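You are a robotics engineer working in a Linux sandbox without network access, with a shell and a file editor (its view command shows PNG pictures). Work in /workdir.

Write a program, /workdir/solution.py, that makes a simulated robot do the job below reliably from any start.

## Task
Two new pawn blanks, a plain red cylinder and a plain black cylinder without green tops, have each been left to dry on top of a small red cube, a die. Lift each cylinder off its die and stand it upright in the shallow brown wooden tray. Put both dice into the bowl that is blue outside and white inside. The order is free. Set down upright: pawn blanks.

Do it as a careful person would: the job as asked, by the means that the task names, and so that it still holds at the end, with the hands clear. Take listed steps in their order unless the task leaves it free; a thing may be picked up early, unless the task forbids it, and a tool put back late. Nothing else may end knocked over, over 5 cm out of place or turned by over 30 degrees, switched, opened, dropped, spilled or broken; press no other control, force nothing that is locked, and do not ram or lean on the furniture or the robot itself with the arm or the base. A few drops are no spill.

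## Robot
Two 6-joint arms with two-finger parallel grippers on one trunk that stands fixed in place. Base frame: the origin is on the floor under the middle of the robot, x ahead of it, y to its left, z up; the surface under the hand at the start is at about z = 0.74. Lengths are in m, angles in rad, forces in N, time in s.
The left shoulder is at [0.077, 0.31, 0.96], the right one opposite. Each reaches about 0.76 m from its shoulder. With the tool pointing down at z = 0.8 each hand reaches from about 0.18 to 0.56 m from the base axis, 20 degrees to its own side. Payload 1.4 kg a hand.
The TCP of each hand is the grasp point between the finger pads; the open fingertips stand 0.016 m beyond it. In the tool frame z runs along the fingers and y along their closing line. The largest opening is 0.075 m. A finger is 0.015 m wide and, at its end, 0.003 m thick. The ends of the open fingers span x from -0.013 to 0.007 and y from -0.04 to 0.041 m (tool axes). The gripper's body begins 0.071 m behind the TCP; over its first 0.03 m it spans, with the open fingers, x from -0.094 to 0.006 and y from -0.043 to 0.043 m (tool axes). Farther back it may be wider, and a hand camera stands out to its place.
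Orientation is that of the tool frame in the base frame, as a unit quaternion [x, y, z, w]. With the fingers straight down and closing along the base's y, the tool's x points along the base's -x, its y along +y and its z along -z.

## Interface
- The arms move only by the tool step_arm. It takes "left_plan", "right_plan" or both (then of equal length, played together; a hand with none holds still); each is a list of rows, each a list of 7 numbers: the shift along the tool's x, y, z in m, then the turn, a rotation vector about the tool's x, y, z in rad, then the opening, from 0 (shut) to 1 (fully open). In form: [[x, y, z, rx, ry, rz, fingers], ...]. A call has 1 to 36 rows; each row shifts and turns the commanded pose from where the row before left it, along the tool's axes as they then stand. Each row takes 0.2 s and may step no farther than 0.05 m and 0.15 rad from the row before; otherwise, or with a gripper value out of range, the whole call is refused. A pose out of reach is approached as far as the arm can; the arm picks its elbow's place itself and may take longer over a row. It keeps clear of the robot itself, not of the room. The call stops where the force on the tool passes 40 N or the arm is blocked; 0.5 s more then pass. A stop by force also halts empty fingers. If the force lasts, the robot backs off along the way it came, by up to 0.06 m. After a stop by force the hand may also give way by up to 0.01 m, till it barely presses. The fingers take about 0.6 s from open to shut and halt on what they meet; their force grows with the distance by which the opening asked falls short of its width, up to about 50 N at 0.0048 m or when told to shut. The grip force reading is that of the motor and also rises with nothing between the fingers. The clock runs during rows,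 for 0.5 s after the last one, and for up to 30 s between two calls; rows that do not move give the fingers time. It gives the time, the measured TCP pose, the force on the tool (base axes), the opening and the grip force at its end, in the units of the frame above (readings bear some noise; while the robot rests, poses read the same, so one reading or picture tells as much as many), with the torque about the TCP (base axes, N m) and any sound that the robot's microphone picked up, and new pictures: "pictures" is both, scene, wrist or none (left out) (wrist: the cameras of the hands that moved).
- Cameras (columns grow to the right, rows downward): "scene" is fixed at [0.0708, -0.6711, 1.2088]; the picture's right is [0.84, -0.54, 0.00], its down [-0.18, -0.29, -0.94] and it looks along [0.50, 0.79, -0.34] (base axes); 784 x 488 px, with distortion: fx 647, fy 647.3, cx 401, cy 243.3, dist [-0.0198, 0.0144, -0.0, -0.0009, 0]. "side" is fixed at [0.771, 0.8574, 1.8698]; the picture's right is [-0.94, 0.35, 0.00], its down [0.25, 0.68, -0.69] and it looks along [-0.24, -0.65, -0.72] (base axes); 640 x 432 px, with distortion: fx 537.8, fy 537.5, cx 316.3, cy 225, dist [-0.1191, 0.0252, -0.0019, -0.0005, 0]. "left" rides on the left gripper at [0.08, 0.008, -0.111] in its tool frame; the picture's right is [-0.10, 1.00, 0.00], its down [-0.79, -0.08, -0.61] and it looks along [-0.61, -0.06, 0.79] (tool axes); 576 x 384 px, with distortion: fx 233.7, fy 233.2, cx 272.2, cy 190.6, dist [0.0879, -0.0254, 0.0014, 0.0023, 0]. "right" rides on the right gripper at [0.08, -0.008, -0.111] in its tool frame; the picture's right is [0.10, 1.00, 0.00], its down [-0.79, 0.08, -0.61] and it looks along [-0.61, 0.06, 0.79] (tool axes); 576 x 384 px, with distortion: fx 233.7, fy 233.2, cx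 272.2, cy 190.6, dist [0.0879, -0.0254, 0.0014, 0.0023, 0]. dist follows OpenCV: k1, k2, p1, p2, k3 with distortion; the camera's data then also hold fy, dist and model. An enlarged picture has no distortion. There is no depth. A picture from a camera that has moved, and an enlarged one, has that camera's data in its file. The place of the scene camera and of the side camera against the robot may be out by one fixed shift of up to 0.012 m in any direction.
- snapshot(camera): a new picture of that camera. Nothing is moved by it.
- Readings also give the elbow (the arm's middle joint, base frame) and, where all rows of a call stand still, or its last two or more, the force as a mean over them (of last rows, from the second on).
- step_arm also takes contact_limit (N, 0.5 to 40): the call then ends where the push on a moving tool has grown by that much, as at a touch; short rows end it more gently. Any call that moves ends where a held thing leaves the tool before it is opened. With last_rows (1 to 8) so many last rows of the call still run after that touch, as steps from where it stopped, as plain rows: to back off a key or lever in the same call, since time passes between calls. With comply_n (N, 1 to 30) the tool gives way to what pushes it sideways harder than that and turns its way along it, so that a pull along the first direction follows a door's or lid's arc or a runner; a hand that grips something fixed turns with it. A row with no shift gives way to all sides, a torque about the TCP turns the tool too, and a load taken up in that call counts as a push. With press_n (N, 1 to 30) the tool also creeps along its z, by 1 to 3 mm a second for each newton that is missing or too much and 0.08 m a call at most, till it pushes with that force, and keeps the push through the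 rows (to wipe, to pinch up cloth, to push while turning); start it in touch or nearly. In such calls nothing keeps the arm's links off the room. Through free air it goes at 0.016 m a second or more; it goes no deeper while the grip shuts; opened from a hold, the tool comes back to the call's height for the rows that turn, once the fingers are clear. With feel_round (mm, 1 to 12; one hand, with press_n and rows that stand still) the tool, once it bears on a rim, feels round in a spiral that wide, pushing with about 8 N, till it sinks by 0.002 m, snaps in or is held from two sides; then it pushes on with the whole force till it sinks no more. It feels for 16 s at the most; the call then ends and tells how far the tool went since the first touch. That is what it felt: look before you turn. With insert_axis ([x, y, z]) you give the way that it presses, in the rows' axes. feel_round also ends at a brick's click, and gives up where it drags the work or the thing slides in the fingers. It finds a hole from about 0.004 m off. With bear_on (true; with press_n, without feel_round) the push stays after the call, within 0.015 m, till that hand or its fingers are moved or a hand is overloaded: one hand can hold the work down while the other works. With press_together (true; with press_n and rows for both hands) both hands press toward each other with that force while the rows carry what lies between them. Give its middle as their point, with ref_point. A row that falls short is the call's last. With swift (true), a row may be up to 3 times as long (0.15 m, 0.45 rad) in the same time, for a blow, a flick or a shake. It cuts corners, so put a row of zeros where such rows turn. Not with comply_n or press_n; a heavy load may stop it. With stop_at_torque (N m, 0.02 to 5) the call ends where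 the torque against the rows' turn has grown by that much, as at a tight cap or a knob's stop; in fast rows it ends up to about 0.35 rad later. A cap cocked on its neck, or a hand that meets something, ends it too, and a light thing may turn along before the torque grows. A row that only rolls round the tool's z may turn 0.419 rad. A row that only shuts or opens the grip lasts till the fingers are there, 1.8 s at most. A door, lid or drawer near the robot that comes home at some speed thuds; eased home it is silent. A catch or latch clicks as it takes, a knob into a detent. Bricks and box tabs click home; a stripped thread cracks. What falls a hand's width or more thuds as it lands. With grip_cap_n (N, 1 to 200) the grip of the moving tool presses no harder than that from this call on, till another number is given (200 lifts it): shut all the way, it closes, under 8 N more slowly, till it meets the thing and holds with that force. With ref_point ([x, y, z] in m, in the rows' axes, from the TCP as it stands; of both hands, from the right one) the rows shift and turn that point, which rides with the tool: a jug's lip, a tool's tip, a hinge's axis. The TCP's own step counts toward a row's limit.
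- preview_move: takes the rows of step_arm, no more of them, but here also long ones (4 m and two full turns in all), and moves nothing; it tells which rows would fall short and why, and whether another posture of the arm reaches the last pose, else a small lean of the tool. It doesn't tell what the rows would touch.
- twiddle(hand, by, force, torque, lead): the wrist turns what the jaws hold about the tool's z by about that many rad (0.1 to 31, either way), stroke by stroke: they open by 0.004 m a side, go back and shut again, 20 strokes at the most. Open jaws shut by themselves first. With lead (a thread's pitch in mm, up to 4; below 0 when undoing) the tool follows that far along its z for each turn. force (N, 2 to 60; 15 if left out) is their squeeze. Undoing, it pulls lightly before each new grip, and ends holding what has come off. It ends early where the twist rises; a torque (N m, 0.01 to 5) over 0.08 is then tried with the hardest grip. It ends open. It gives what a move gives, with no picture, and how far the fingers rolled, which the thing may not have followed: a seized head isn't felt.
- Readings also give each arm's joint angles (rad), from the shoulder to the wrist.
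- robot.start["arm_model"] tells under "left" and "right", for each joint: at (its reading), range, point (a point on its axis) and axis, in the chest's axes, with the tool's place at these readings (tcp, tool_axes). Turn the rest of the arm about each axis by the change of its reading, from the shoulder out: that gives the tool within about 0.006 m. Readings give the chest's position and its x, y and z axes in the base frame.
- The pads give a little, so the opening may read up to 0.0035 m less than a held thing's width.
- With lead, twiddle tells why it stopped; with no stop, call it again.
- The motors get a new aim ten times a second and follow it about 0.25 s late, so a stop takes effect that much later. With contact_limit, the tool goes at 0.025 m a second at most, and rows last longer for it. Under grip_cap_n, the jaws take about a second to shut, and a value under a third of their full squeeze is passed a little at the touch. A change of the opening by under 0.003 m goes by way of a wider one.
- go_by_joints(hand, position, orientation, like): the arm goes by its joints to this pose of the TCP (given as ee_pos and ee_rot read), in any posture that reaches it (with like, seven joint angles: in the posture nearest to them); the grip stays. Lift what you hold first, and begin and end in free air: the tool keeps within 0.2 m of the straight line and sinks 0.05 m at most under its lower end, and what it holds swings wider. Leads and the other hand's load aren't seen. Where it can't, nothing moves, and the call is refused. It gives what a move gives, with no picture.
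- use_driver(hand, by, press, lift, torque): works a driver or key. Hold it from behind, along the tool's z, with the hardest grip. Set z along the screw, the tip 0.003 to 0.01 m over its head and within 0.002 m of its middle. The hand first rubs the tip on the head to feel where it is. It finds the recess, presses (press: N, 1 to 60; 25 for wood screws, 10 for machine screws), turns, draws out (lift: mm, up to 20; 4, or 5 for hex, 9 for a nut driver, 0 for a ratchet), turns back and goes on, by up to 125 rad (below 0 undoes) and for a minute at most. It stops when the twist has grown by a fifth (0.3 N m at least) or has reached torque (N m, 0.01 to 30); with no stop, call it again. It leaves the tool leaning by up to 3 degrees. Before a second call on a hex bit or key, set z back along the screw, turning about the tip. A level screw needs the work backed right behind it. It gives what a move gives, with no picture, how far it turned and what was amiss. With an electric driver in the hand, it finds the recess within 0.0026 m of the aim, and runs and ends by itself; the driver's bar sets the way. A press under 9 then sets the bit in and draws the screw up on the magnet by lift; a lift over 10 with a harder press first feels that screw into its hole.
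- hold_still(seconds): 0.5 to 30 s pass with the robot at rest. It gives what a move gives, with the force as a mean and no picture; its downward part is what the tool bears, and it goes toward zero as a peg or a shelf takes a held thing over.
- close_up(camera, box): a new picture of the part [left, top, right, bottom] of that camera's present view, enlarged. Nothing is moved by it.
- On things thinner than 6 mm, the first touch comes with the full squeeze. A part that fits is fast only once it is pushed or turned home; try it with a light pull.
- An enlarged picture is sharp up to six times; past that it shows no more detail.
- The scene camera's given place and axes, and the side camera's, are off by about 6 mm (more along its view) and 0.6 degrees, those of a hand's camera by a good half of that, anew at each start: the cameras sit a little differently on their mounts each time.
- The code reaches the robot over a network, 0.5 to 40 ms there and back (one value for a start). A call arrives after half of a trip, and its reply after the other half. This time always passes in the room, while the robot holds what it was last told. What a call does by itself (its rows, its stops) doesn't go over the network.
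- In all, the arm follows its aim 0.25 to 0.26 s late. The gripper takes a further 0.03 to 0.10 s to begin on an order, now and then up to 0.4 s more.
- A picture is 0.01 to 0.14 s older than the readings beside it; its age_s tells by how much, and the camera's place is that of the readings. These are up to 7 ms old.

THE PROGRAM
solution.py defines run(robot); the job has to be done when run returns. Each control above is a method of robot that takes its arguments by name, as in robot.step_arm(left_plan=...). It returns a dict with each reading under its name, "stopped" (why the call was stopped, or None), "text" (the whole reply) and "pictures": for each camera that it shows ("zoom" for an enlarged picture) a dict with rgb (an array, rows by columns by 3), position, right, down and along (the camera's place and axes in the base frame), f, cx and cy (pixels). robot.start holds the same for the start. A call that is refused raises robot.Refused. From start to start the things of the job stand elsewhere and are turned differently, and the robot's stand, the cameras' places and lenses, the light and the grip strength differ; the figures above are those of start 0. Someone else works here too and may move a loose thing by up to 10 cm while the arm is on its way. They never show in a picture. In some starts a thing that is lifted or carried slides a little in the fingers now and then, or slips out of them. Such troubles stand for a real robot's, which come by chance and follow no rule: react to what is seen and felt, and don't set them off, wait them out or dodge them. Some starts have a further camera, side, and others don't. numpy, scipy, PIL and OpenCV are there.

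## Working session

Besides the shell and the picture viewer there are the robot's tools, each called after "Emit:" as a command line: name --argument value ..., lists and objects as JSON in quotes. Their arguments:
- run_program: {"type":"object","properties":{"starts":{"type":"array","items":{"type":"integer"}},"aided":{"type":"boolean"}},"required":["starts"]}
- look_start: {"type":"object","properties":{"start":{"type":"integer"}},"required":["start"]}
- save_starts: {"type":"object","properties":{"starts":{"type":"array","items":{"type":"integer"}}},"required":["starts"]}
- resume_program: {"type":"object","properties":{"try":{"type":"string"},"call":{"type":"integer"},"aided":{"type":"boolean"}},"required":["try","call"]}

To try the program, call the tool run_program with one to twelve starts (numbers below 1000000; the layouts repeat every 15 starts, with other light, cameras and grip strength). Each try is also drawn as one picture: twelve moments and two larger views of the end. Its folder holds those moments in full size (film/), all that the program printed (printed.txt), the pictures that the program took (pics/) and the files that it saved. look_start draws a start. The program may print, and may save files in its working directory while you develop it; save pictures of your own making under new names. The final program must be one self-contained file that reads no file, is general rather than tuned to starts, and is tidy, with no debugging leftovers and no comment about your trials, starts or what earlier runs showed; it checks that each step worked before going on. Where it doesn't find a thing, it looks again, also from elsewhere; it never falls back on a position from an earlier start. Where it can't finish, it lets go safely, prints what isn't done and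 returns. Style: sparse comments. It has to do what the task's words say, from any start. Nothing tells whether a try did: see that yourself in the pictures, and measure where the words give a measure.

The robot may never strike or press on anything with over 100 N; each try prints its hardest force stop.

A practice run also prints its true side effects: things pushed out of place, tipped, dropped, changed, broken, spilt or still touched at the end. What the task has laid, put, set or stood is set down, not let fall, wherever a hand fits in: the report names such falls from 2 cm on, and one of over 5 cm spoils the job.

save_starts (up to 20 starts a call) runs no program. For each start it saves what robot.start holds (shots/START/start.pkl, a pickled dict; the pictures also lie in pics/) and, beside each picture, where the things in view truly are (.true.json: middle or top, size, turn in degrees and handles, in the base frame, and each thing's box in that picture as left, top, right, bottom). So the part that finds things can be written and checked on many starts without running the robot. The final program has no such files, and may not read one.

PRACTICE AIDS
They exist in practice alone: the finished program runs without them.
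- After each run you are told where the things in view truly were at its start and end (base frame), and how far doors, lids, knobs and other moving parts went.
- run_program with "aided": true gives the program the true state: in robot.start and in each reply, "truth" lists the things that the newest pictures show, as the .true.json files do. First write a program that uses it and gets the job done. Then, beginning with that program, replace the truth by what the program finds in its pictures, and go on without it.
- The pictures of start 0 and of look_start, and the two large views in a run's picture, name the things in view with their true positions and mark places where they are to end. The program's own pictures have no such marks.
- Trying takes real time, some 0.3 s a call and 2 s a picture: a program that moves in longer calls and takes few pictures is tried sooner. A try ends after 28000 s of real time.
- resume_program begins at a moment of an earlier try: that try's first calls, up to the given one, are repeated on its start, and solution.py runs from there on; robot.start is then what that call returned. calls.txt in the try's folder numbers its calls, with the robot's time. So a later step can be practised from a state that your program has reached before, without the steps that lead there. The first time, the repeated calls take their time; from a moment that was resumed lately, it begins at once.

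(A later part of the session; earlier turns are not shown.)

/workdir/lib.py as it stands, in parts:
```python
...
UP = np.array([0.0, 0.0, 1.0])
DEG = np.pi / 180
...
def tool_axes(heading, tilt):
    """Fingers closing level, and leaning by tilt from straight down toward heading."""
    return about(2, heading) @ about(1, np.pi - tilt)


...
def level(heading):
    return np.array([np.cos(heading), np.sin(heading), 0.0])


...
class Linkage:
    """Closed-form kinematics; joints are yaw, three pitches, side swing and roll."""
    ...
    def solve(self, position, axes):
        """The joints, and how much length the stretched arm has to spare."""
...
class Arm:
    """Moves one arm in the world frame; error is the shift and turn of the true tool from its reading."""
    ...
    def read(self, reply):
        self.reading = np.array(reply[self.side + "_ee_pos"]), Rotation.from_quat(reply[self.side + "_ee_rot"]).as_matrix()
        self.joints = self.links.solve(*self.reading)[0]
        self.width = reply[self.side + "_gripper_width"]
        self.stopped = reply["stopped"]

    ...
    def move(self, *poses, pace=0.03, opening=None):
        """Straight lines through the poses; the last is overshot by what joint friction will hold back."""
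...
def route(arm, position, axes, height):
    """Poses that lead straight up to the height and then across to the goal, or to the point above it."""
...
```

```bash
cd /workdir && cut -c1-200 runs/008_start12/dev.txt | sed -n 141,330p
```

```text
130 126.6 GRASP standing-r(325,117,0)q0.95 2.4 ('left', -35, 36, 0.046) 0.3s
131 128.3     move l 1 to [299.5 123.9 865.0] [-35.2  21.2] off [  3.6  -4.0 -13.0] F [ 4.6 -3.2 -1.4]
132 129.8     move l 3 to [320.5 120.3 803.5] [-34.6  36.0] off [  0.9   1.7 -30.8] F [-1.7 -1.1  4.7]
134 129.8  refine 134 True standing-r(325,118,2)q0.95 q0.98/1 change [ 0.4  1.1 -0.1] d[-0.6  0.6 -2.7] w[ 3.0 -1.4 -0.1]
135 131.2     move l 2 to [320.7 120.5 769.5] [-34.6  36.0] off [  0.7  -0.8 -14.6] F [-11.3   7.8  24.1]
137 131.2  refine 137 True standing-r(325,117,-1)q0.95 q0.96/1 change [-0.4 -1.1 -1.1] d[-0.3  1.0 -1.8] w[ 3.1 -1.3 -0.1]
138 132.0     move l 1 to [320.3 120.0 764.5] [-34.6  36.0] off [ 1.5 -0.1 -8.5] F [-10.2   7.1  22.4]
139 132.8     move l 1 to [320.3 120.0 763.5] [-34.6  36.0] off [ 1.4 -0.3 -7.6] F [-9.8 10.8 24.9]
140 133.5     move l 1 to [320.3 120.0 763.5] [-34.6  36.0] off [ 1.3 -0.4 -7.7] F [-10.1  13.0  27.7]
141 134.2     move l 1 to [320.3 120.0 763.5] [-34.6  36.0] off [ 1.3 -0.4 -7.7] F [-11.6  11.6  26.2]
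142 134.9     move l 1 to [320.3 120.0 763.5] [-34.6  36.0] off [ 1.0 -0.5 -7.8] F [-9.5 13.3 25.7]
143 136.6     fingers 0 w 17.0 moved [ 0.6 -3.3  0.4]
144 137.7 STOPPED stopped in row 3 (left hand): the force on the tool passed its limit at 47 N (the readings are from after the stop); the commanded pose is now the measured one t: 137.7 left_ee_pos: 
144 137.7 SETBACK the left arm stopped short: stopped in row 3 (left hand): the force on the tool passed its limit at 47 N (the readings are from after the stop); the commanded pose is now the measure
144 137.7     move l 2 to [321.9 116.2 786.0] [-34.6  36.0] off [ -1.6   0.8 -29.5] F [-0.9  1.3  3.3]
145 138.4     fingers 0 w 17.0 moved [ 0.2 -0.1  0.1]
147 138.4  in hand 147 met 0.68/2 w 17.0 middle [-1.0  0.3  2.0] change [ 1.6  0.3 -1.1] upright 38.3 change 1.3
147 138.4 DELIVER 1.1 tray standing (array([657.7, 142.7, 745.0]), -30, 38) 0.0s
148 141.7     move l 12 to [629.8 158.3 810.0] [-29.8  38.3] off [-1.6 -0.1 -1.4] F [-11.8   1.6   0.7]
150 141.7  in hand 150 met 0.42/2 w 17.0 middle [-1.0  0.3  2.0] change [0.0 0.0 0.0] upright 38.3 change 0.0
150 141.7 scan 149 left bowl(645,-73,-4)q0.59 tray(672,153,44)q0.90 d[-0.2  0.1 -4.3] w[ 4.0 -1.1  0.5]
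150 141.7 DELIVER 1.1 tray standing (array([660.8, 141.8, 745.0]), -30, 38) 0.0s
151 143.1     move l 3 to [658.9 142.6 790.0] [-29.8  38.3] off [ 0.7  2.3 -1.7] F [-12.6   2.7   1.1]
152 143.9     move l 1 to [658.9 142.6 786.7] [-29.8  38.3] off [ 0.8 -1.1  0.9] F [1.2 0.8 2.1]
154 143.9  in hand 154 met 0.61/2 w 17.0 middle [-5.9 -0.4 11.8] change [-4.9 -0.7  9.7] upright 46.0 change 7.7
155 145.4     move l 2 to [650.4 145.5 774.3] [-29.8  38.3] off [ -3.8  -0.4 -12.4] F [-11.9   2.3   0.0]
156 146.5     move l 1 to [650.4 145.5 772.3] [-29.8  38.3] off [-2.2 -1.1 -7.9] F [13.4 -1.4 -3.9]
157 147.4     move l 1 to [650.4 145.5 772.3] [-29.8  38.3] off [3.2 0.8 2.7] F [13.5 -2.6 -3.2]
158 148.1     move l 1 to [650.4 145.5 769.8] [-29.8  38.3] off [-0.8 -1.5  1.1] F [ 6.5 -1.8 -1.7]
159 149.2     move l 1 to [650.4 145.5 767.3] [-29.8  38.3] off [1.5 1.0 1.3] F [ 0.9 -0.9  0.1]
160 149.9     move l 1 to [650.4 145.5 764.8] [-29.8  38.3] off [-0.2 -0.9  2.6] F [-11.1   3.1   1.7]
161 150.7     move l 1 to [650.4 145.5 762.3] [-29.8  38.3] off [2.3 1.2 1.6] F [-1.9  0.7  1.5]
162 151.6     move l 1 to [650.4 145.5 759.8] [-29.8  38.3] off [2.3 1.2 1.5] F [-2.5 -0.4  1.3]
163 152.3     move l 1 to [650.4 145.5 757.3] [-29.8  38.3] off [ 2.7 -2.2  3.7] F [1.3 0.0 2.3]
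164 153.4     move l 1 to [653.1 143.2 761.1] [-29.8  39.1] off [ 1.2 -0.4  1.3] F [ 7.0 -0.6 -1.4]
164 153.4  touch rel. expected [ 3.9 -2.6 -4.0] d[-0.1  1.9 -3.5] w[ 3.8 -0.5  0.4]
167 154.9     fingers 0.032 w 31.7 moved [-1.8  0.4 -0.6]
168 156.4     move l 1 to [652.5 143.2 801.8] [-29.8  38.3] off [-1.9 -2.2 -0.3] F [-0.7  0.7 -3.5]
169 157.6     move l 1 to [650.6 141.0 865.0] [-30.1  38.1] off [ 0.5  0.0 -3.6] F [ 8.5 -1.6 -0.8]
170 158.9     move l 4 to [577.4 151.6 914.9] [-15.1  23.0] off [ 1.4  2.3 -5.7] F [ 1.7  0.4 -1.8]
171 158.9 scan 171 left bowl(652,-79,-8)q0.55 tray(670,154,44)q0.96 standing-r(659,143,-15)q0.97 d[-0.9  1.4 -2.4] w[ 4.8  0.4 -0.8]
172 158.9  examine 172 standing-r(659,143,-15)q0.97 -> standing-r(657,144,-22)q0.94
172 158.9 GRASP stacked-b(481,-48,16)q0.81 4.5 ('left', -40, 39, 0.046) 2.1s
173 163.6     move l 9 to [461.1 -42.1 865.0] [-39.6  20.0] off [ 1.6 -2.8  4.0] F [ 1.6 -1.4  0.3]
174 163.6 scan 174 left bowl(651,-86,-5)q0.72 stacked-b(477,-47,-2)q0.82 d[ 0.5  3.4 -3.5] w[ 3.8 -0.7 -0.2]
175 163.6  examine 175 stacked-b(477,-47,-2)q0.82 -> stacked-b(476,-47,91)q0.69
175 163.6 GRASP stacked-b(476,-47,91)q0.69 4.7 ('left', -40, 42, 0.046) 0.7s
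176 166.3     move l 4 to [472.2 -43.6 818.9] [-39.8  42.0] off [-2.2 -2.1 -2.5] F [ 0.5 -0.7  3.7]
178 166.3  refine 178 True stacked-b(476,-47,80)q0.69 q0.86/1 change [ 0.8  1.5 -0.3] d[ 0.8  2.0 -3.8] w[ 3.9 -0.6 -0.2]
179 167.9     move l 2 to [472.1 -43.8 784.9] [-39.8  42.0] off [-1.6  1.8 -3.9] F [-1.2 -0.2  1.2]
181 167.9  refine 181 True stacked-b(476,-47,76)q0.69 q0.71/1 change [-0.2  1.3  0.6] d[ 1.2  1.2 -4.6] w[ 4.1 -0.4 -0.2]
182 168.8     move l 1 to [471.7 -43.2 779.9] [-39.8  42.0] off [-1.2  0.7 -4.3] F [ 0.3 -1.2  1.8]
183 169.7     move l 1 to [471.7 -43.2 778.9] [-39.8  42.0] off [ 0.5  1.5 -2.8] F [ 5.1 -4.1 -2.9]
184 170.4     move l 1 to [471.7 -43.2 778.9] [-39.8  42.0] off [ 0.2  1.2 -2.5] F [-0.5  0.8 -2.9]
185 171.2     move l 1 to [471.7 -43.2 778.9] [-39.8  42.0] off [-0.4 -0.9  0.4] F [-3.6  3.0 -0.2]
186 173.0     fingers 0 w 17.3 moved [-0.2  0.2  0.2]
187 174.7     move l 2 to [471.1 -43.9 809.5] [-39.8  42.0] off [-0.9  2.5  0.0] F [ 5.4 -4.3 -3.7]
189 174.7  in hand 189 met 0.80/1 w 17.3 middle [ 1.0 -0.1  9.8] change [-1.0 -0.1 -0.2] upright 40.7 change -1.5
189 174.7 DELIVER 2.0 tray standing (array([692.8, 175.7, 745.0]), -41, 44) 0.0s
190 177.7     move l 12 to [665.8 199.5 814.0] [-41.1  43.7] off [-0.3  2.1 -0.2] F [-13.4   0.0   0.3]
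192 177.7  in hand 192 met 0.82/1 w 17.3 middle [1.2 0.5 8.8] change [ 0.2  0.6 -1.0] upright 39.2 change -1.5
192 177.7 scan 191 left bowl(652,-83,-9)q0.76 tray(672,152,43)q0.94 standing-r(656,144,-9)q0.71 d[-1.3  0.7 -3.0] w[ 3.6 -0.1 -0.3]
192 177.7 DELIVER 2.4 tray standing (array([686.0, 181.6, 745.0]), -41, 39) 0.0s
193 179.2     move l 3 to [678.2 185.0 793.2] [-40.7  39.2] off [-1.9 -2.5 -0.8] F [-12.6   1.5   0.9]
194 179.9     move l 1 to [678.2 185.0 793.2] [-40.7  39.2] off [-3.2  0.7 -4.0] F [-11.7   0.7   1.4]
196 179.9  in hand 196 met 0.89/1 w 17.3 middle [-0.3  0.3 12.1] change [-1.4 -0.2  3.4] upright 43.4 change 4.2
197 181.4     move l 2 to [680.4 186.6 777.5] [-40.7  39.2] off [-1.0  0.6 -6.7] F [-10.2   0.7   2.7]
198 182.1     move l 1 to [680.4 186.6 775.5] [-40.7  39.2] off [ 0.2  0.0 -4.4] F [-2.3  0.2  0.6]
199 183.0     move l 1 to [680.4 186.6 775.5] [-40.7  39.2] off [-1.4  0.3 -3.1] F [-14.9   0.8   2.0]
200 183.7     move l 1 to [680.4 186.6 773.0] [-40.7  39.2] off [2.2 0.3 3.6] F [-10.4   0.4   0.4]
201 184.4     move l 1 to [682.6 186.9 776.6] [-40.7  39.5] off [ 0.5 -0.4 -0.4] F [-13.8   0.8   1.6]
201 184.4  touch rel. expected [ 2.7 -0.1  6.7] d[-1.5  0.4 -3.0] w[ 3.6 -0.0 -0.3]
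204 186.1     fingers 0.032 w 32.2 moved [-0.8 -0.2 -6.3]
205 187.4     move l 1 to [674.4 187.7 809.9] [-40.7  39.2] off [-2.5 -0.5 -4.9] F [ 6.6 -0.8 -1.7]
206 188.7     move l 1 to [664.0 188.6 865.0] [-40.6  38.8] off [-1.1  0.6 -4.7] F [ 5.7 -1.0 -1.5]
207 191.1     move l 5 to [592.3 191.5 910.1] [-10.7  26.0] off [1.8 1.3 1.0] F [ 3.0 -0.1  0.6]
208 191.1 scan 208 left bowl(655,-86,-9)q0.68 tray(672,152,44)q0.95 standing-r(656,143,-4)q0.99 standing-b(690,180,-8)q0.96 d[-1.6  1.8 -2.4] w[ 3.8  0.3 -0.7]
209 191.1  examine 209 standing-r(656,143,-4)q0.99 -> standing-r(657,143,13)q0.97
210 191.1  examine 210 standing-b(690,180,-8)q0.96 -> standing-b(691,179,-5)q0.98
210 191.1 GRASP die(478,100,1)q0.69 4.6 ('right', 1, 30, 0.046) 0.3s
211 195.4     move l 15 to [ 300.0  460.0 1000.0] [17.2  2.9] off [-0.4 -1.4 -0.5] F [ 0.6 -0.8 -2.3]
212 200.2     move r 21 to [443.4 106.7 865.0] [ 0.8 29.0] off [ 3.0 -4.5 -2.4] F [-6.5 -9.1 -1.0]
213 200.2 scan 213 right bowl(651,-83,-1)q0.79 tray(674,156,42)q0.95 standing-r(659,148,12)q0.97 die(478,105,-1)q0.72 die(476,-44,90)q0.56 d[ 2.3 -6.0 -3.8] w[-1.9  1.3 -0.4]
214 200.2  examine 214 die(478,105,-1)q0.72 -> die(478,107,0)q0.88
214 200.2 GRASP die(478,107,0)q0.88 3.9 ('right', 0, 30, 0.046) 0.1s
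215 202.2     move r 2 to [471.9 106.7 800.9] [ 0.5 30.0] off [-1.9  0.9 -7.3] F [-8.8 -9.5  0.4]
217 202.2  refine 217 True die(479,105,-1)q0.88 q0.91/1 change [ 2.7 -4.3 -0.1] d[ 1.8 -5.3 -4.6] w[-2.5  1.2 -0.3]
218 204.0     move r 2 to [473.1 105.4 766.9] [ 0.5 30.0] off [-1.5 -2.7 -7.5] F [2.6 3.5 3.6]
220 204.0  refine 220 True die(481,106,-1)q0.88 q0.93/1 change [ 2.4 -0.1 -0.1] d[ 0.7 -5.0 -4.4] w[-2.5  1.5 -0.3]
221 205.1     move r 1 to [474.2 105.8 761.9] [ 0.5 30.0] off [-2.0 -3.2 -2.4] F [-3.3 -2.7  2.0]
222 206.1     move r 1 to [474.2 105.8 760.9] [ 0.5 30.0] off [-1.8 -3.1 -1.6] F [0.0 2.5 2.6]
223 207.1     move r 1 to [474.2 105.8 760.9] [ 0.5 30.0] off [ 0.9  2.3 -1.3] F [5.4 7.3 3.8]
224 208.0     move r 1 to [474.2 105.8 760.9] [ 0.5 30.0] off [-1.4  0.4 -1.2] F [-6.1 -6.2 -0.2]
225 209.0     move r 1 to [474.2 105.8 760.9] [ 0.5 30.0] off [ 0.8 -1.0 -2.0] F [-10.3 -10.6   3.4]
226 210.6     fingers 0 w 15.2 moved [ 0.4  1.4 -0.1]
227 212.3     move r 2 to [475.4 106.2 788.8] [ 0.5 30.0] off [-2.3 -4.0 -9.9] F [-5.7 -5.6 -1.7]
229 212.3  in hand 229 met 0.89/1 w 15.2 middle [-0.3  0.9 11.9] change [-0.9  0.9 -0.3] upright 30.4 change 0.5
229 212.3 DELIVER 1.2 bowl die (array([662.9, -78.9, 748.0]), 20, 38) 0.1s
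230 215.2     move r 10 to [637.3 -89.2 846.0] [20.1 38.0] off [4.9 0.7 5.4] F [-13.8  -4.4   0.0]
232 215.2  in hand 232 met 0.55/2 w 15.2 middle [-0.4 -0.1 12.6] change [-0.1 -1.0  0.6] upright 29.7 change -0.7
232 215.2  count 231 0 0.00
232 215.2 scan 231 right bowl(655,-89,-3)q0.88 tray(672,153,45)q0.75 standing-r(658,145,2)q0.52 d[ -0.2   1.9 -11.3] w[-2.1  3.1 -0.7]
232 215.2 DELIVER 1.1 bowl die (array([667.5, -85.1, 748.0]), 19, 34) 0.1s
233 217.0     move r 3 to [660.6 -87.4 792.4] [19.5 34.0] off [-0.6 -3.1 -4.3] F [-14.5  -5.6  -0.2]
234 217.7     move r 1 to [660.6 -87.4 792.4] [19.5 34.0] off [-2.0  0.6 -0.9] F [-11.3  -2.5   1.6]
236 217.7  in hand 236 met 0.92/1 w 15.2 middle [ 0.0  0.4 12.4] change [ 0.4  0.5 -0.2] upright 31.1 change 1.5
237 219.2     move r 2 to [665.0 -87.6 774.3] [19.5 34.0] off [-2.6 -0.1 -3.6] F [-13.1  -3.8   1.8]
238 220.1     move r 1 to [665.0 -87.6 772.3] [19.5 34.0] off [-3.6 -0.1 -8.3] F [-6.9 -1.8  2.9]
239 221.0     move r 1 to [665.0 -87.6 772.3] [19.5 34.0] off [0.7 0.1 4.8] F [-11.0  -4.4   1.7]
240 221.8     move r 1 to [665.0 -87.6 769.8] [19.5 34.0] off [-3.4 -0.4 -7.0] F [11.0  4.7  0.0]
241 222.5     move r 1 to [665.0 -87.6 767.3] [19.5 34.0] off [-4.7 -1.6 -8.6] F [13.7  5.0 -1.1]
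242 223.4     move r 1 to [665.0 -87.6 764.8] [19.5 34.0] off [7.8 3.3 9.5] F [-11.4  -3.3   1.5]
243 224.3     move r 1 to [672.8 -84.2 774.3] [19.5 36.1] off [1.8 0.1 1.7] F [0.4 0.0 0.0]
243 224.3  touch rel. expected [9.6 3.4 9.7] d[ -2.3   1.4 -10.2] w[-2.0  3.2 -0.8]
246 226.0     fingers 0.032 w 32.2 moved [-2.1 -1.6 -9.3]
247 227.3     move r 1 to [657.4 -91.0 806.7] [19.5 34.0] off [-1.8 -2.0 -3.6] F [14.1  5.2 -0.8]
248 228.6     move r 1 to [644.3 -96.9 865.0] [19.7 33.4] off [ 0.9 -3.8  1.0] F [-6.5 -2.1 -2.6]
249 229.9     move r 4 to [ 586.8 -106.9  909.8] [19.4 26.0] off [4.5 1.4 6.4] F [7.4 1.9 2.9]
251 229.9  count 251 1 0.78
251 229.9 scan 250 right bowl(657,-88,-3)q0.93 tray(674,154,43)q0.71 die(673,-81,0)q0.00 standing-r(659,146,5)q0.70 standing-b(693,181,-5)q0.98 d[-0.5 -0.6 -9.6] w[-1.8  3.6 -0.5]
251 229.9 GRASP die(476,-44,90)q0.56 10.5 ('right', 0, 30, 0.046) 0.3s
252 232.4     move r 7 to [456.3 -36.7 865.0] [ 0.2 20.0] off [-2.9 -2.5 -7.8] F [4.8 2.6 0.4]
253 232.4 scan 253 right tray(671,153,43)q0.85 die(477,-42,-2)q0.71 standing-r(656,145,2)q0.58 d[ 2.3  0.6 -5.2] w[-3.0  3.1 -0.8]
254 232.4  examine 254 die(477,-42,-2)q0.71 -> die(477,-41,-0)q0.88
254 232.4 GRASP die(477,-41,-0)q0.88 10.4 ('right', 0, 30, 0.046) 0.2s
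255 234.7     move r 3 to [471.0 -41.2 800.9] [-0.1 30.0] off [ 0.5 -2.2 -4.0] F [0.6 0.4 2.7]
257 234.7  refine 257 True die(478,-41,-1)q0.88 q0.93/1 change [ 2.5 -0.5 -0.6] d[ 0.5 -0.8 -4.7] w[-2.6  3.0 -0.7]
258 236.3     move r 2 to [471.7 -41.0 766.9] [-0.1 30.0] off [-1.4 -0.6 -2.1] F [ 0.2 -1.1  3.0]
260 236.3  refine 260 True die(479,-41,-2)q0.88 q0.90/1 change [ 1.8  0.3 -0.3] d[-0.4 -1.1 -4.0] w[-2.5  2.7 -0.7]
261 237.2     move r 1 to [472.7 -40.7 761.9] [-0.1 30.0] off [-0.9 -2.1 -2.2] F [-4.4 -1.6  0.7]
262 237.9     move r 1 to [472.7 -40.7 760.9] [-0.1 30.0] off [1.3 0.9 1.1] F [-2.8 -2.4  1.3]
263 238.8     move r 1 to [472.7 -40.7 760.9] [-0.1 30.0] off [3.3 0.1 1.6] F [ 3.7  2.9 -0.8]
264 239.5     move r 1 to [472.7 -40.7 760.9] [-0.1 30.0] off [-1.0  0.1 -1.1] F [-0.9 -0.7 -0.9]
265 240.2     move r 1 to [472.7 -40.7 760.9] [-0.1 30.0] off [ 1.0 -1.0  0.1] F [ 5.8  5.1 -2.9]
266 241.8     fingers 0 w 15.0 moved [-0.5  0.1 -0.2]
267 243.3     move r 2 to [473.1 -41.6 790.8] [-0.1 30.0] off [-0.1  0.5 -1.0] F [-0.6 -0.1 -2.9]
269 243.3  in hand 269 met 0.89/1 w 15.0 middle [-1.6  0.1 13.9] change [-3.5  0.1 -0.0] upright 31.6 change 1.6
269 243.3 DELIVER 9.9 bowl die (array([656.9, -87.8, 748.0]), 20, 32) 0.2s
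270 245.7     move r 7 to [629.9 -97.5 846.0] [19.6 31.6] off [ 0.6 -3.0  1.1] F [-13.7  -5.0  -1.3]
272 245.7  in hand 272 met 0.91/1 w 15.0 middle [-0.4  0.2 15.1] change [1.3 0.1 1.2] upright 32.2 change 0.6
273 245.7  count 273 1 0.71
273 245.7 scan 271 right bowl(659,-89,-6)q0.82 tray(673,154,45)q0.75 die(665,-86,0)q0.00 standing-r(659,146,1)q0.56 d[ -3.0   0.5 -17.0] w[-2.2  4.0  0.1]
273 245.7 DELIVER 10.5 bowl die (array([677.7, -82.4, 748.0]), 19, 42) 0.1s
274 247.4     move r 3 to [668.0 -86.0 806.0] [19.4 42.0] off [ 2.0 -1.5  6.2] F [5.9 3.3 1.6]
275 248.3     move r 1 to [668.0 -86.0 793.8] [19.4 42.0] off [-2.1 -0.2 -5.1] F [2.9 1.2 1.2]
277 248.3  in hand 277 met 0.73/2 w 15.0 middle [-16.9   0.7  28.9] change [-16.6   0.5  13.8] upright 41.5 change 9.3
278 250.3     move r 2 to [646.0 -94.4 774.1] [19.4 42.0] off [3.3 0.4 3.5] F [-3.5 -0.9  2.9]
279 251.0     move r 1 to [646.0 -94.4 772.1] [19.4 42.0] off [4.6 0.7 5.2] F [3.0 1.3 1.5]
280 251.8     move r 1 to [646.0 -94.4 772.1] [19.4 42.0] off [3.3 1.7 4.4] F [-8.6 -2.7  4.2]
281 252.5 SETBACK the right arm stopped short: None
281 252.5     move r 1 to [646.0 -94.4 769.6] [19.4 42.0] off [4.0 1.0 6.4] F [ 0.1 -0.5  4.0]
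282 253.2     fingers 0 w 15.0 moved [-0.1  0.0  0.0]
284 253.2  in hand 284 met 0.00/2 w 15.0 middle [-16.9   0.7  28.9] change [0.0 0.0 0.0] upright 41.5 change 0.0
284 253.2 DELIVER 10.7 bowl die (array([675.9, -83.2, 748.0]), 19, 30) 0.2s
285 254.7     move r 3 to [ 629.8 -100.1  845.0] [19.4 30.0] off [-11.7  -5.1 -25.2] F [-13.4  -4.0  -0.1]
287 254.7  in hand 287 met 0.73/2 w 15.0 middle [-8.1  0.6 27.3] change [ 8.9 -0.1 -1.6] upright 33.7 change -7.9
287 254.7 scan 286 right bowl(660,-89,6)q0.89 tray(674,154,45)q0.75 standing-r(660,146,-2)q0.50 d[ -3.9  -0.6 -16.6] w[-2.4  4.6  0.3]
287 254.7 DELIVER 9.7 bowl die (array([678.4, -82.5, 748.0]), 19, 34) 0.1s
288 256.2     move r 3 to [657.9 -90.3 830.0] [19.4 34.0] off [ -9.2  -5.0 -19.5] F [-12.0  -4.4   1.0]
289 257.2 SETBACK the right arm stopped short: None
289 257.2     move r 1 to [657.9 -90.3 800.1] [19.4 34.0] off [-11.5  -2.9 -30.2] F [15.2  4.0  1.8]
290 257.9     fingers 0 w 15.0 moved [3.1 1.3 5.6]
292 257.9  in hand 292 met 0.40/2 w 15.0 middle [-8.1  0.6 27.3] change [0.0 0.0 0.0] upright 33.7 change 0.0
292 257.9 DELIVER 9.7 bowl die (array([678.4, -82.5, 748.0]), 19, 34) 0.2s
293 259.5     move r 3 to [639.1 -97.0 845.0] [19.4 34.0] off [0.6 3.8 9.5] F [12.2  5.2  0.4]
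295 259.5  in hand 295 met 0.19/2 w 15.0 middle [-8.1  0.6 27.3] change [0.0 0.0 0.0] upright 33.7 change 0.0
295 259.5 scan 294 right tray(650,142,45)q0.68 standing-r(636,133,-8)q0.65 d[-3.1 -1.1 -2.7] w[-0.6  3.3  0.4]
296 261.0     move r 2 to [ 620.2 -103.6  885.0] [19.4 34.0] off [-1.7  1.1  4.4] F [8.8 3.6 0.9]
298 261.0  in hand 298 met 0.53/2 w 15.0 middle [-4.9  0.5 20.6] change [ 3.1 -0.1 -6.7] upright 38.5 change 4.9
299 261.0  count 299 1 0.78
299 261.0 scan 297 right bowl(657,-90,12)q0.80 tray(664,155,46)q0.78 die(654,-83,0)q0.00 standing-r(650,146,-7)q0.61 d[ -2.8  -2.7 -11.6] w[-1.4  3.7  1.7]
299 261.0 DELIVER 6.5 bowl die (array([676.3, -83.3, 748.0]), 19, 34) 0.1s
300 263.0     move r 4 to [658.0 -90.3 806.0] [19.4 34.0] off [ 2.6  0.2 10.3] F [-10.9  -4.0   0.1]
301 264.0     move r 1 to [658.0 -90.3 796.6] [19.4 34.0] off [2.7 3.0 6.9] F [-13.0  -4.2  -0.7]
303 264.0  in hand 303 met 0.88/1 w 15.0 middle [-4.4  0.0 17.6] change [ 0.6 -0.5 -3.0] upright 27.7 change -10.9
304 265.4 SETBACK the right arm stopped short: None
304 265.4     move r 2 to [665.1 -88.3 776.6] [19.4 34.0] off [14.8  8.1 32.8] F [-6.3 -3.8  5.6]
305 266.6 STOPPED stopped in row 1 (right hand): the force on the tool passed its limit at 40 N (the readings are from after the stop); the commanded pose is now the measured one t: 266.6 left_ee_pos:
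305 266.6 SETBACK the right arm stopped short: stopped in row 1 (right hand): the force on the tool passed its limit at 40 N (the readings are from after the stop); the commanded pose is now the measu
306 267.3     fingers 0 w 15.0 moved [-4.8 -2.0 -7.0]
308 267.3  in hand 308 met 0.37/2 w 15.0 middle [-4.4  0.0 17.6] change [0.0 0.0 0.0] upright 27.7 change 0.0
308 267.3 DELIVER 5.5 bowl die (array([677.8, -83.8, 748.0]), 19, 38) 0.1s
309 268.6     move r 3 to [645.4 -95.2 845.0] [19.3 38.0] off [ 6.0  1.2 26.5] F [13.8  5.6 -0.4]
311 268.6  in hand 311 met 0.33/2 w 15.0 middle [-4.4  0.0 17.6] change [0.0 0.0 0.0] upright 27.7 change 0.0
312 268.6  examine 312 standing-r(618,121,-1)q0.56 ->
312 268.6 scan 310 right d[-2.0 -0.9 -6.0] w[-1.7  3.0  1.4]
313 270.3     move r 2 to [ 626.5 -101.8  885.0] [19.3 38.0] off [ 7.6  1.2 21.2] F [11.3  3.4  0.7]
315 270.3  in hand 315 met 0.61/2 w 15.0 middle [-1.3  0.3 11.1] change [ 3.0  0.3 -6.5] upright 22.8 change -4.9
316 270.3  examine 316 standing-r(614,121,-5)q0.56 -> standing-r(638,136,0)q0.61
317 270.3  examine 317 standing-b(642,153,5)q0.50 -> standing-r(641,137,6)q0.65
```

```bash
cd /workdir && python3 - <<'E'
import pickle,numpy as np
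np.set_printoptions(precision=3,suppress=True)
from lib import *
s=pickle.load(open('shots/12/start.pkl','rb'))
for side in ('left','right'):
    m=s['arm_model'][side]
    L=Linkage(m,np.array(s['chest position']))
    print(m['range'],m['at'], s[side+'_joint angles'])
    print(L.solve(np.array(s[side+'_ee_pos']),Rotation.from_quat(s[side+'_ee_rot']).as_matrix()))
    print(vars(L))
L=Linkage(s['arm_model']['left'],np.array(s['chest position']))
for z in (.77,.793,.812,.84,.865):
    print(z,L.solve(np.array([.33,.112,z]),tool_axes(-35*DEG,-33.6*DEG)))
E
sed -n 115,135p runs/008_start12/calls.txt | cut -c1-250
```

```text
[[-2.58309, 3.01942], [-1.53589, 2.05949], [0.0, 0.0], [0.03491, 3.05433], [-1.53589, 1.53589], [0.03491, 3.10669], [-2.05949, 2.05949]] [0.45728, 0.12654, 0.0, 1.61268, 1.39906, 1.56347, 0.45658] [0.457, 0.127, 0.0, 1.613, 1.4, 1.564, 0.457]
(array([-0.457,  0.126,  1.374,  1.638,  0.007, -0.457]), np.float64(0.11696779199995866))
{'base': array([0.06, 0.3 , 0.96]), 'inset': np.float64(0.019990497742677634), 'upper': np.float64(0.26401081417245015), 'fore': np.float64(0.2522511446951232), 'neck': np.float64(0.07392291787991202), 'hand': array([0.044, 0.   , 0.166])}
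[[-2.58309, 3.01942], [-1.53589, 2.05949], [0.0, 0.0], [0.03491, 3.05433], [-1.53589, 1.53589], [0.03491, 3.10669], [-2.05949, 2.05949]] [0.50423, 0.20543, 0.0, 1.51791, 1.40586, 1.56294, 0.50161] [0.504, 0.206, 0.0, 1.518, 1.405, 1.562, 0.501]
(array([ 0.505,  0.206,  1.277,  1.648, -0.008,  0.503]), np.float64(0.10156316128498749))
{'base': array([ 0.06, -0.3 ,  0.96]), 'inset': np.float64(0.02000849819451725), 'upper': np.float64(0.2639590877389903), 'fore': np.float64(0.2522426807659639), 'neck': np.float64(0.07399154686305516), 'hand': array([0.044, 0.   , 0.166])}
0.77 (array([-0.609,  1.226,  0.768,  1.734, -0.001,  0.001]), np.float64(0.037560312335436774))
0.793 (array([-0.609,  1.177,  0.769,  1.782, -0.001,  0.001]), np.float64(0.03768969550444212))
0.812 (array([-0.609,  1.141,  0.762,  1.825, -0.001,  0.001]), np.float64(0.03696341291587718))
0.84 (array([-0.609,  1.096,  0.736,  1.897, -0.001,  0.001]), np.float64(0.03452726425794567))
0.865 (array([-0.609,  1.063,  0.697,  1.968, -0.001,  0.001]), np.float64(0.030995340556485895))
115 114.3 s step_arm
116 115.1 s step_arm
117 115.8 s step_arm
118 116.7 s step_arm
119 116.8 s close_up
120 116.8 s close_up
121 118.2 s step_arm
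122 119.5 s step_arm
123 120.3 s step_arm
124 121.3 s step_arm
125 122.3 s step_arm
126 123.3 s step_arm
127 124.5 s step_arm
128 126.6 s step_arm
129 126.6 s snapshot
130 127.0 s close_up
131 128.3 s step_arm
132 129.8 s step_arm
133 129.8 s snapshot
134 129.8 s close_up
135 131.2 s step_arm
```

```bash
cd /workdir && cat > parts/x_exp.py <<'E'


def run(robot):
    np.set_printoptions(precision=1, suppress=True, linewidth=220, floatmode="fixed")
    out = open("dev.txt", "w")
    last = {}
    class Spy:
        start, Refused = robot.start, robot.Refused
        def step_arm(s, **k):
            last.update(robot.step_arm(**k)); return last
    spy = Spy()
    left, arm = Arm(spy, "left"), Arm(spy, "right")
    left.move(*route(left, np.array([0.3, 0.46, 1.0]), tool_axes(0.3, 0.05), 0.9))
    def state(tag, goal=None):
        j = np.array(last["right_joint angles"])[[0, 1, 3, 4, 5, 6]] * [-1, 1, 1, 1, -1, -1]
        print(tag, "pos", arm.reading[0] * 1e3, "cmd-read", (arm.command[0] - arm.reading[0]) * 1e3, "" if goal is None else ("off", (arm.reading[0] - goal) * 1e3),
              "q", arm.joints * 1e3, "j", j * 1e3, "lag", (arm.links.solve(*arm.command)[0] - arm.joints) * 1e3, "F", np.array(last["right_wrist_force"]), file=out)
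    def raw(shift, n=1):
        here, now = arm.command
        rows = [[*map(float, now.T @ np.array(shift) / n), 0., 0., 0., 1.]] * n
        arm.read(spy.step_arm(right_plan=rows)); arm.command = here + shift, now
    axes = tool_axes(0.33, 34 * DEG)
    def far(spare, z):
        p = np.array([0.6, -0.11, z])
        while arm.links.solve(p, axes)[1] > spare: p = p + 0.0005 * level(0.33)
        return p
    for spare in (0.006, 0.02):
        p = far(spare, 0.87)
        print("SPARE", spare, p, file=out)
        arm.move(*route(arm, p + 0.03 * UP - 0.02 * level(.33), axes, 0.9)); state("hover")
        arm.move((p + 0.03 * UP, axes)); state("above", p + 0.03 * UP)
        for k in range(12):
            raw([0, 0, -0.0025]); state("raw")
        arm.move((p + 0.03 * UP, axes)); state("above", p + 0.03 * UP)
        for k in range(1, 13):
            g = p + (0.03 - 0.0025 * k) * UP
            arm.move((g, axes), pace=0.008); state("comp", g)
    raw(0.06 * level(0.33), 4); state("beyond"); print(last["text"], file=out)
    raw(-0.06 * level(0.33), 4); state("back"); print(last["text"], file=out)
    for d in (0.004, 0.004, 0.004, 0.004, 0.004, 0.004, 0.004, 0.004,0.004,0.004,0.004,0.004):
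        raw(d * level(0.33)); state("creep"); print("   ", last["text"].split("\n")[0][:200], file=out)
    print(list(last), file=out)
E
cat lib.py parts/x_exp.py > solution.py
```

```text
(no output)
```

Emit:
run_program --starts '[0]'

```text
start 0: the program ran to its end; ended at 58 s after 69 calls; force stops 0; side effects: none; picture: runs/009_start0/film.png
truly, at the start (base frame, m): pawn blank middle [0.43, 0.05, 0.771], turned -90.0 degrees; piece tray top [0.586, 0.088, 0.745], turned 41.0 degrees; pawn blank middle [0.43, -0.1, 0.771], turned -90.0 degrees; dice middle [0.43, 0.05, 0.748], turned -90.0 degrees; bowl middle [0.623, -0.167, 0.774], turned 15.0 degrees; dice middle [0.43, -0.1, 0.748], turned -90.0 degrees; chess rook middle [0.655, 0.498, 0.795], turned -91.0 degrees; kitchen scale tare button middle [0.559, -0.41, 0.759], slid to -0.0 (shut 0.0, open 0.002); chess pawn middle [0.654, 0.529, 0.793], turned -98.0 degrees
truly, at the end (base frame, m): pawn blank middle [0.43, 0.05, 0.771], turned -90.0 degrees; piece tray top [0.586, 0.088, 0.745], turned 41.0 degrees; pawn blank middle [0.43, -0.1, 0.771], turned -90.0 degrees; dice middle [0.43, 0.05, 0.748], turned -90.0 degrees; bowl middle [0.623, -0.167, 0.774], turned 15.0 degrees; dice middle [0.43, -0.1, 0.748], turned -90.0 degrees; piece tray middle [0.586, 0.088, 0.751], turned 41.0 degrees; clock clear key middle [0.836, -0.045, 0.787], slid to -0.0 (shut 0.0, open 0.002); clock minutes key middle [0.836, 0.0, 0.787], slid to -0.0 (shut 0.0, open 0.002); marker pen middle [0.84, -0.16, 0.749], turned 7.0 degrees; clock start key middle [0.836, 0.045, 0.787], slid to -0.0 (shut 0.0, open 0.002); clock rocker middle [0.863, 0.0, 0.787], turned to 6.0 degrees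 (shut -6.0, open 6.0); pen middle [0.85, -0.2, 0.745], turned -10.0 degrees; chess clock middle [0.87, 0.0, 0.764], turned -90.0 degrees; kitchen scale middle [0.645, -0.355, 0.749], turned -90.0 degrees; clock battery lid middle [0.901, 0.0, 0.787], turned to -0.0 degrees (shut 0.0, open 110.0)
truly, parts that move: kitchen scale tare button slides from 0 (shut) to 2 (open) mm: -0 at the start, -0 to -0 on the way, -0 at the end; clock clear key slides from 0 (shut) to 2 (open) mm: -0 at the start, -0 to -0 on the way, -0 at the end; clock minutes key slides from 0 (shut) to 2 (open) mm: -0 at the start, -0 to -0 on the way, -0 at the end; clock start key slides from 0 (shut) to 2 (open) mm: -0 at the start, -0 to -0 on the way, -0 at the end; clock rocker turns from -6 (shut) to 6 (open) degrees: 6 at the start, 6 to 6 on the way, 6 at the end; clock battery lid turns from 0 (shut) to 110 (open) degrees: -0 at the start, -0 to -0 on the way, -0 at the end
```

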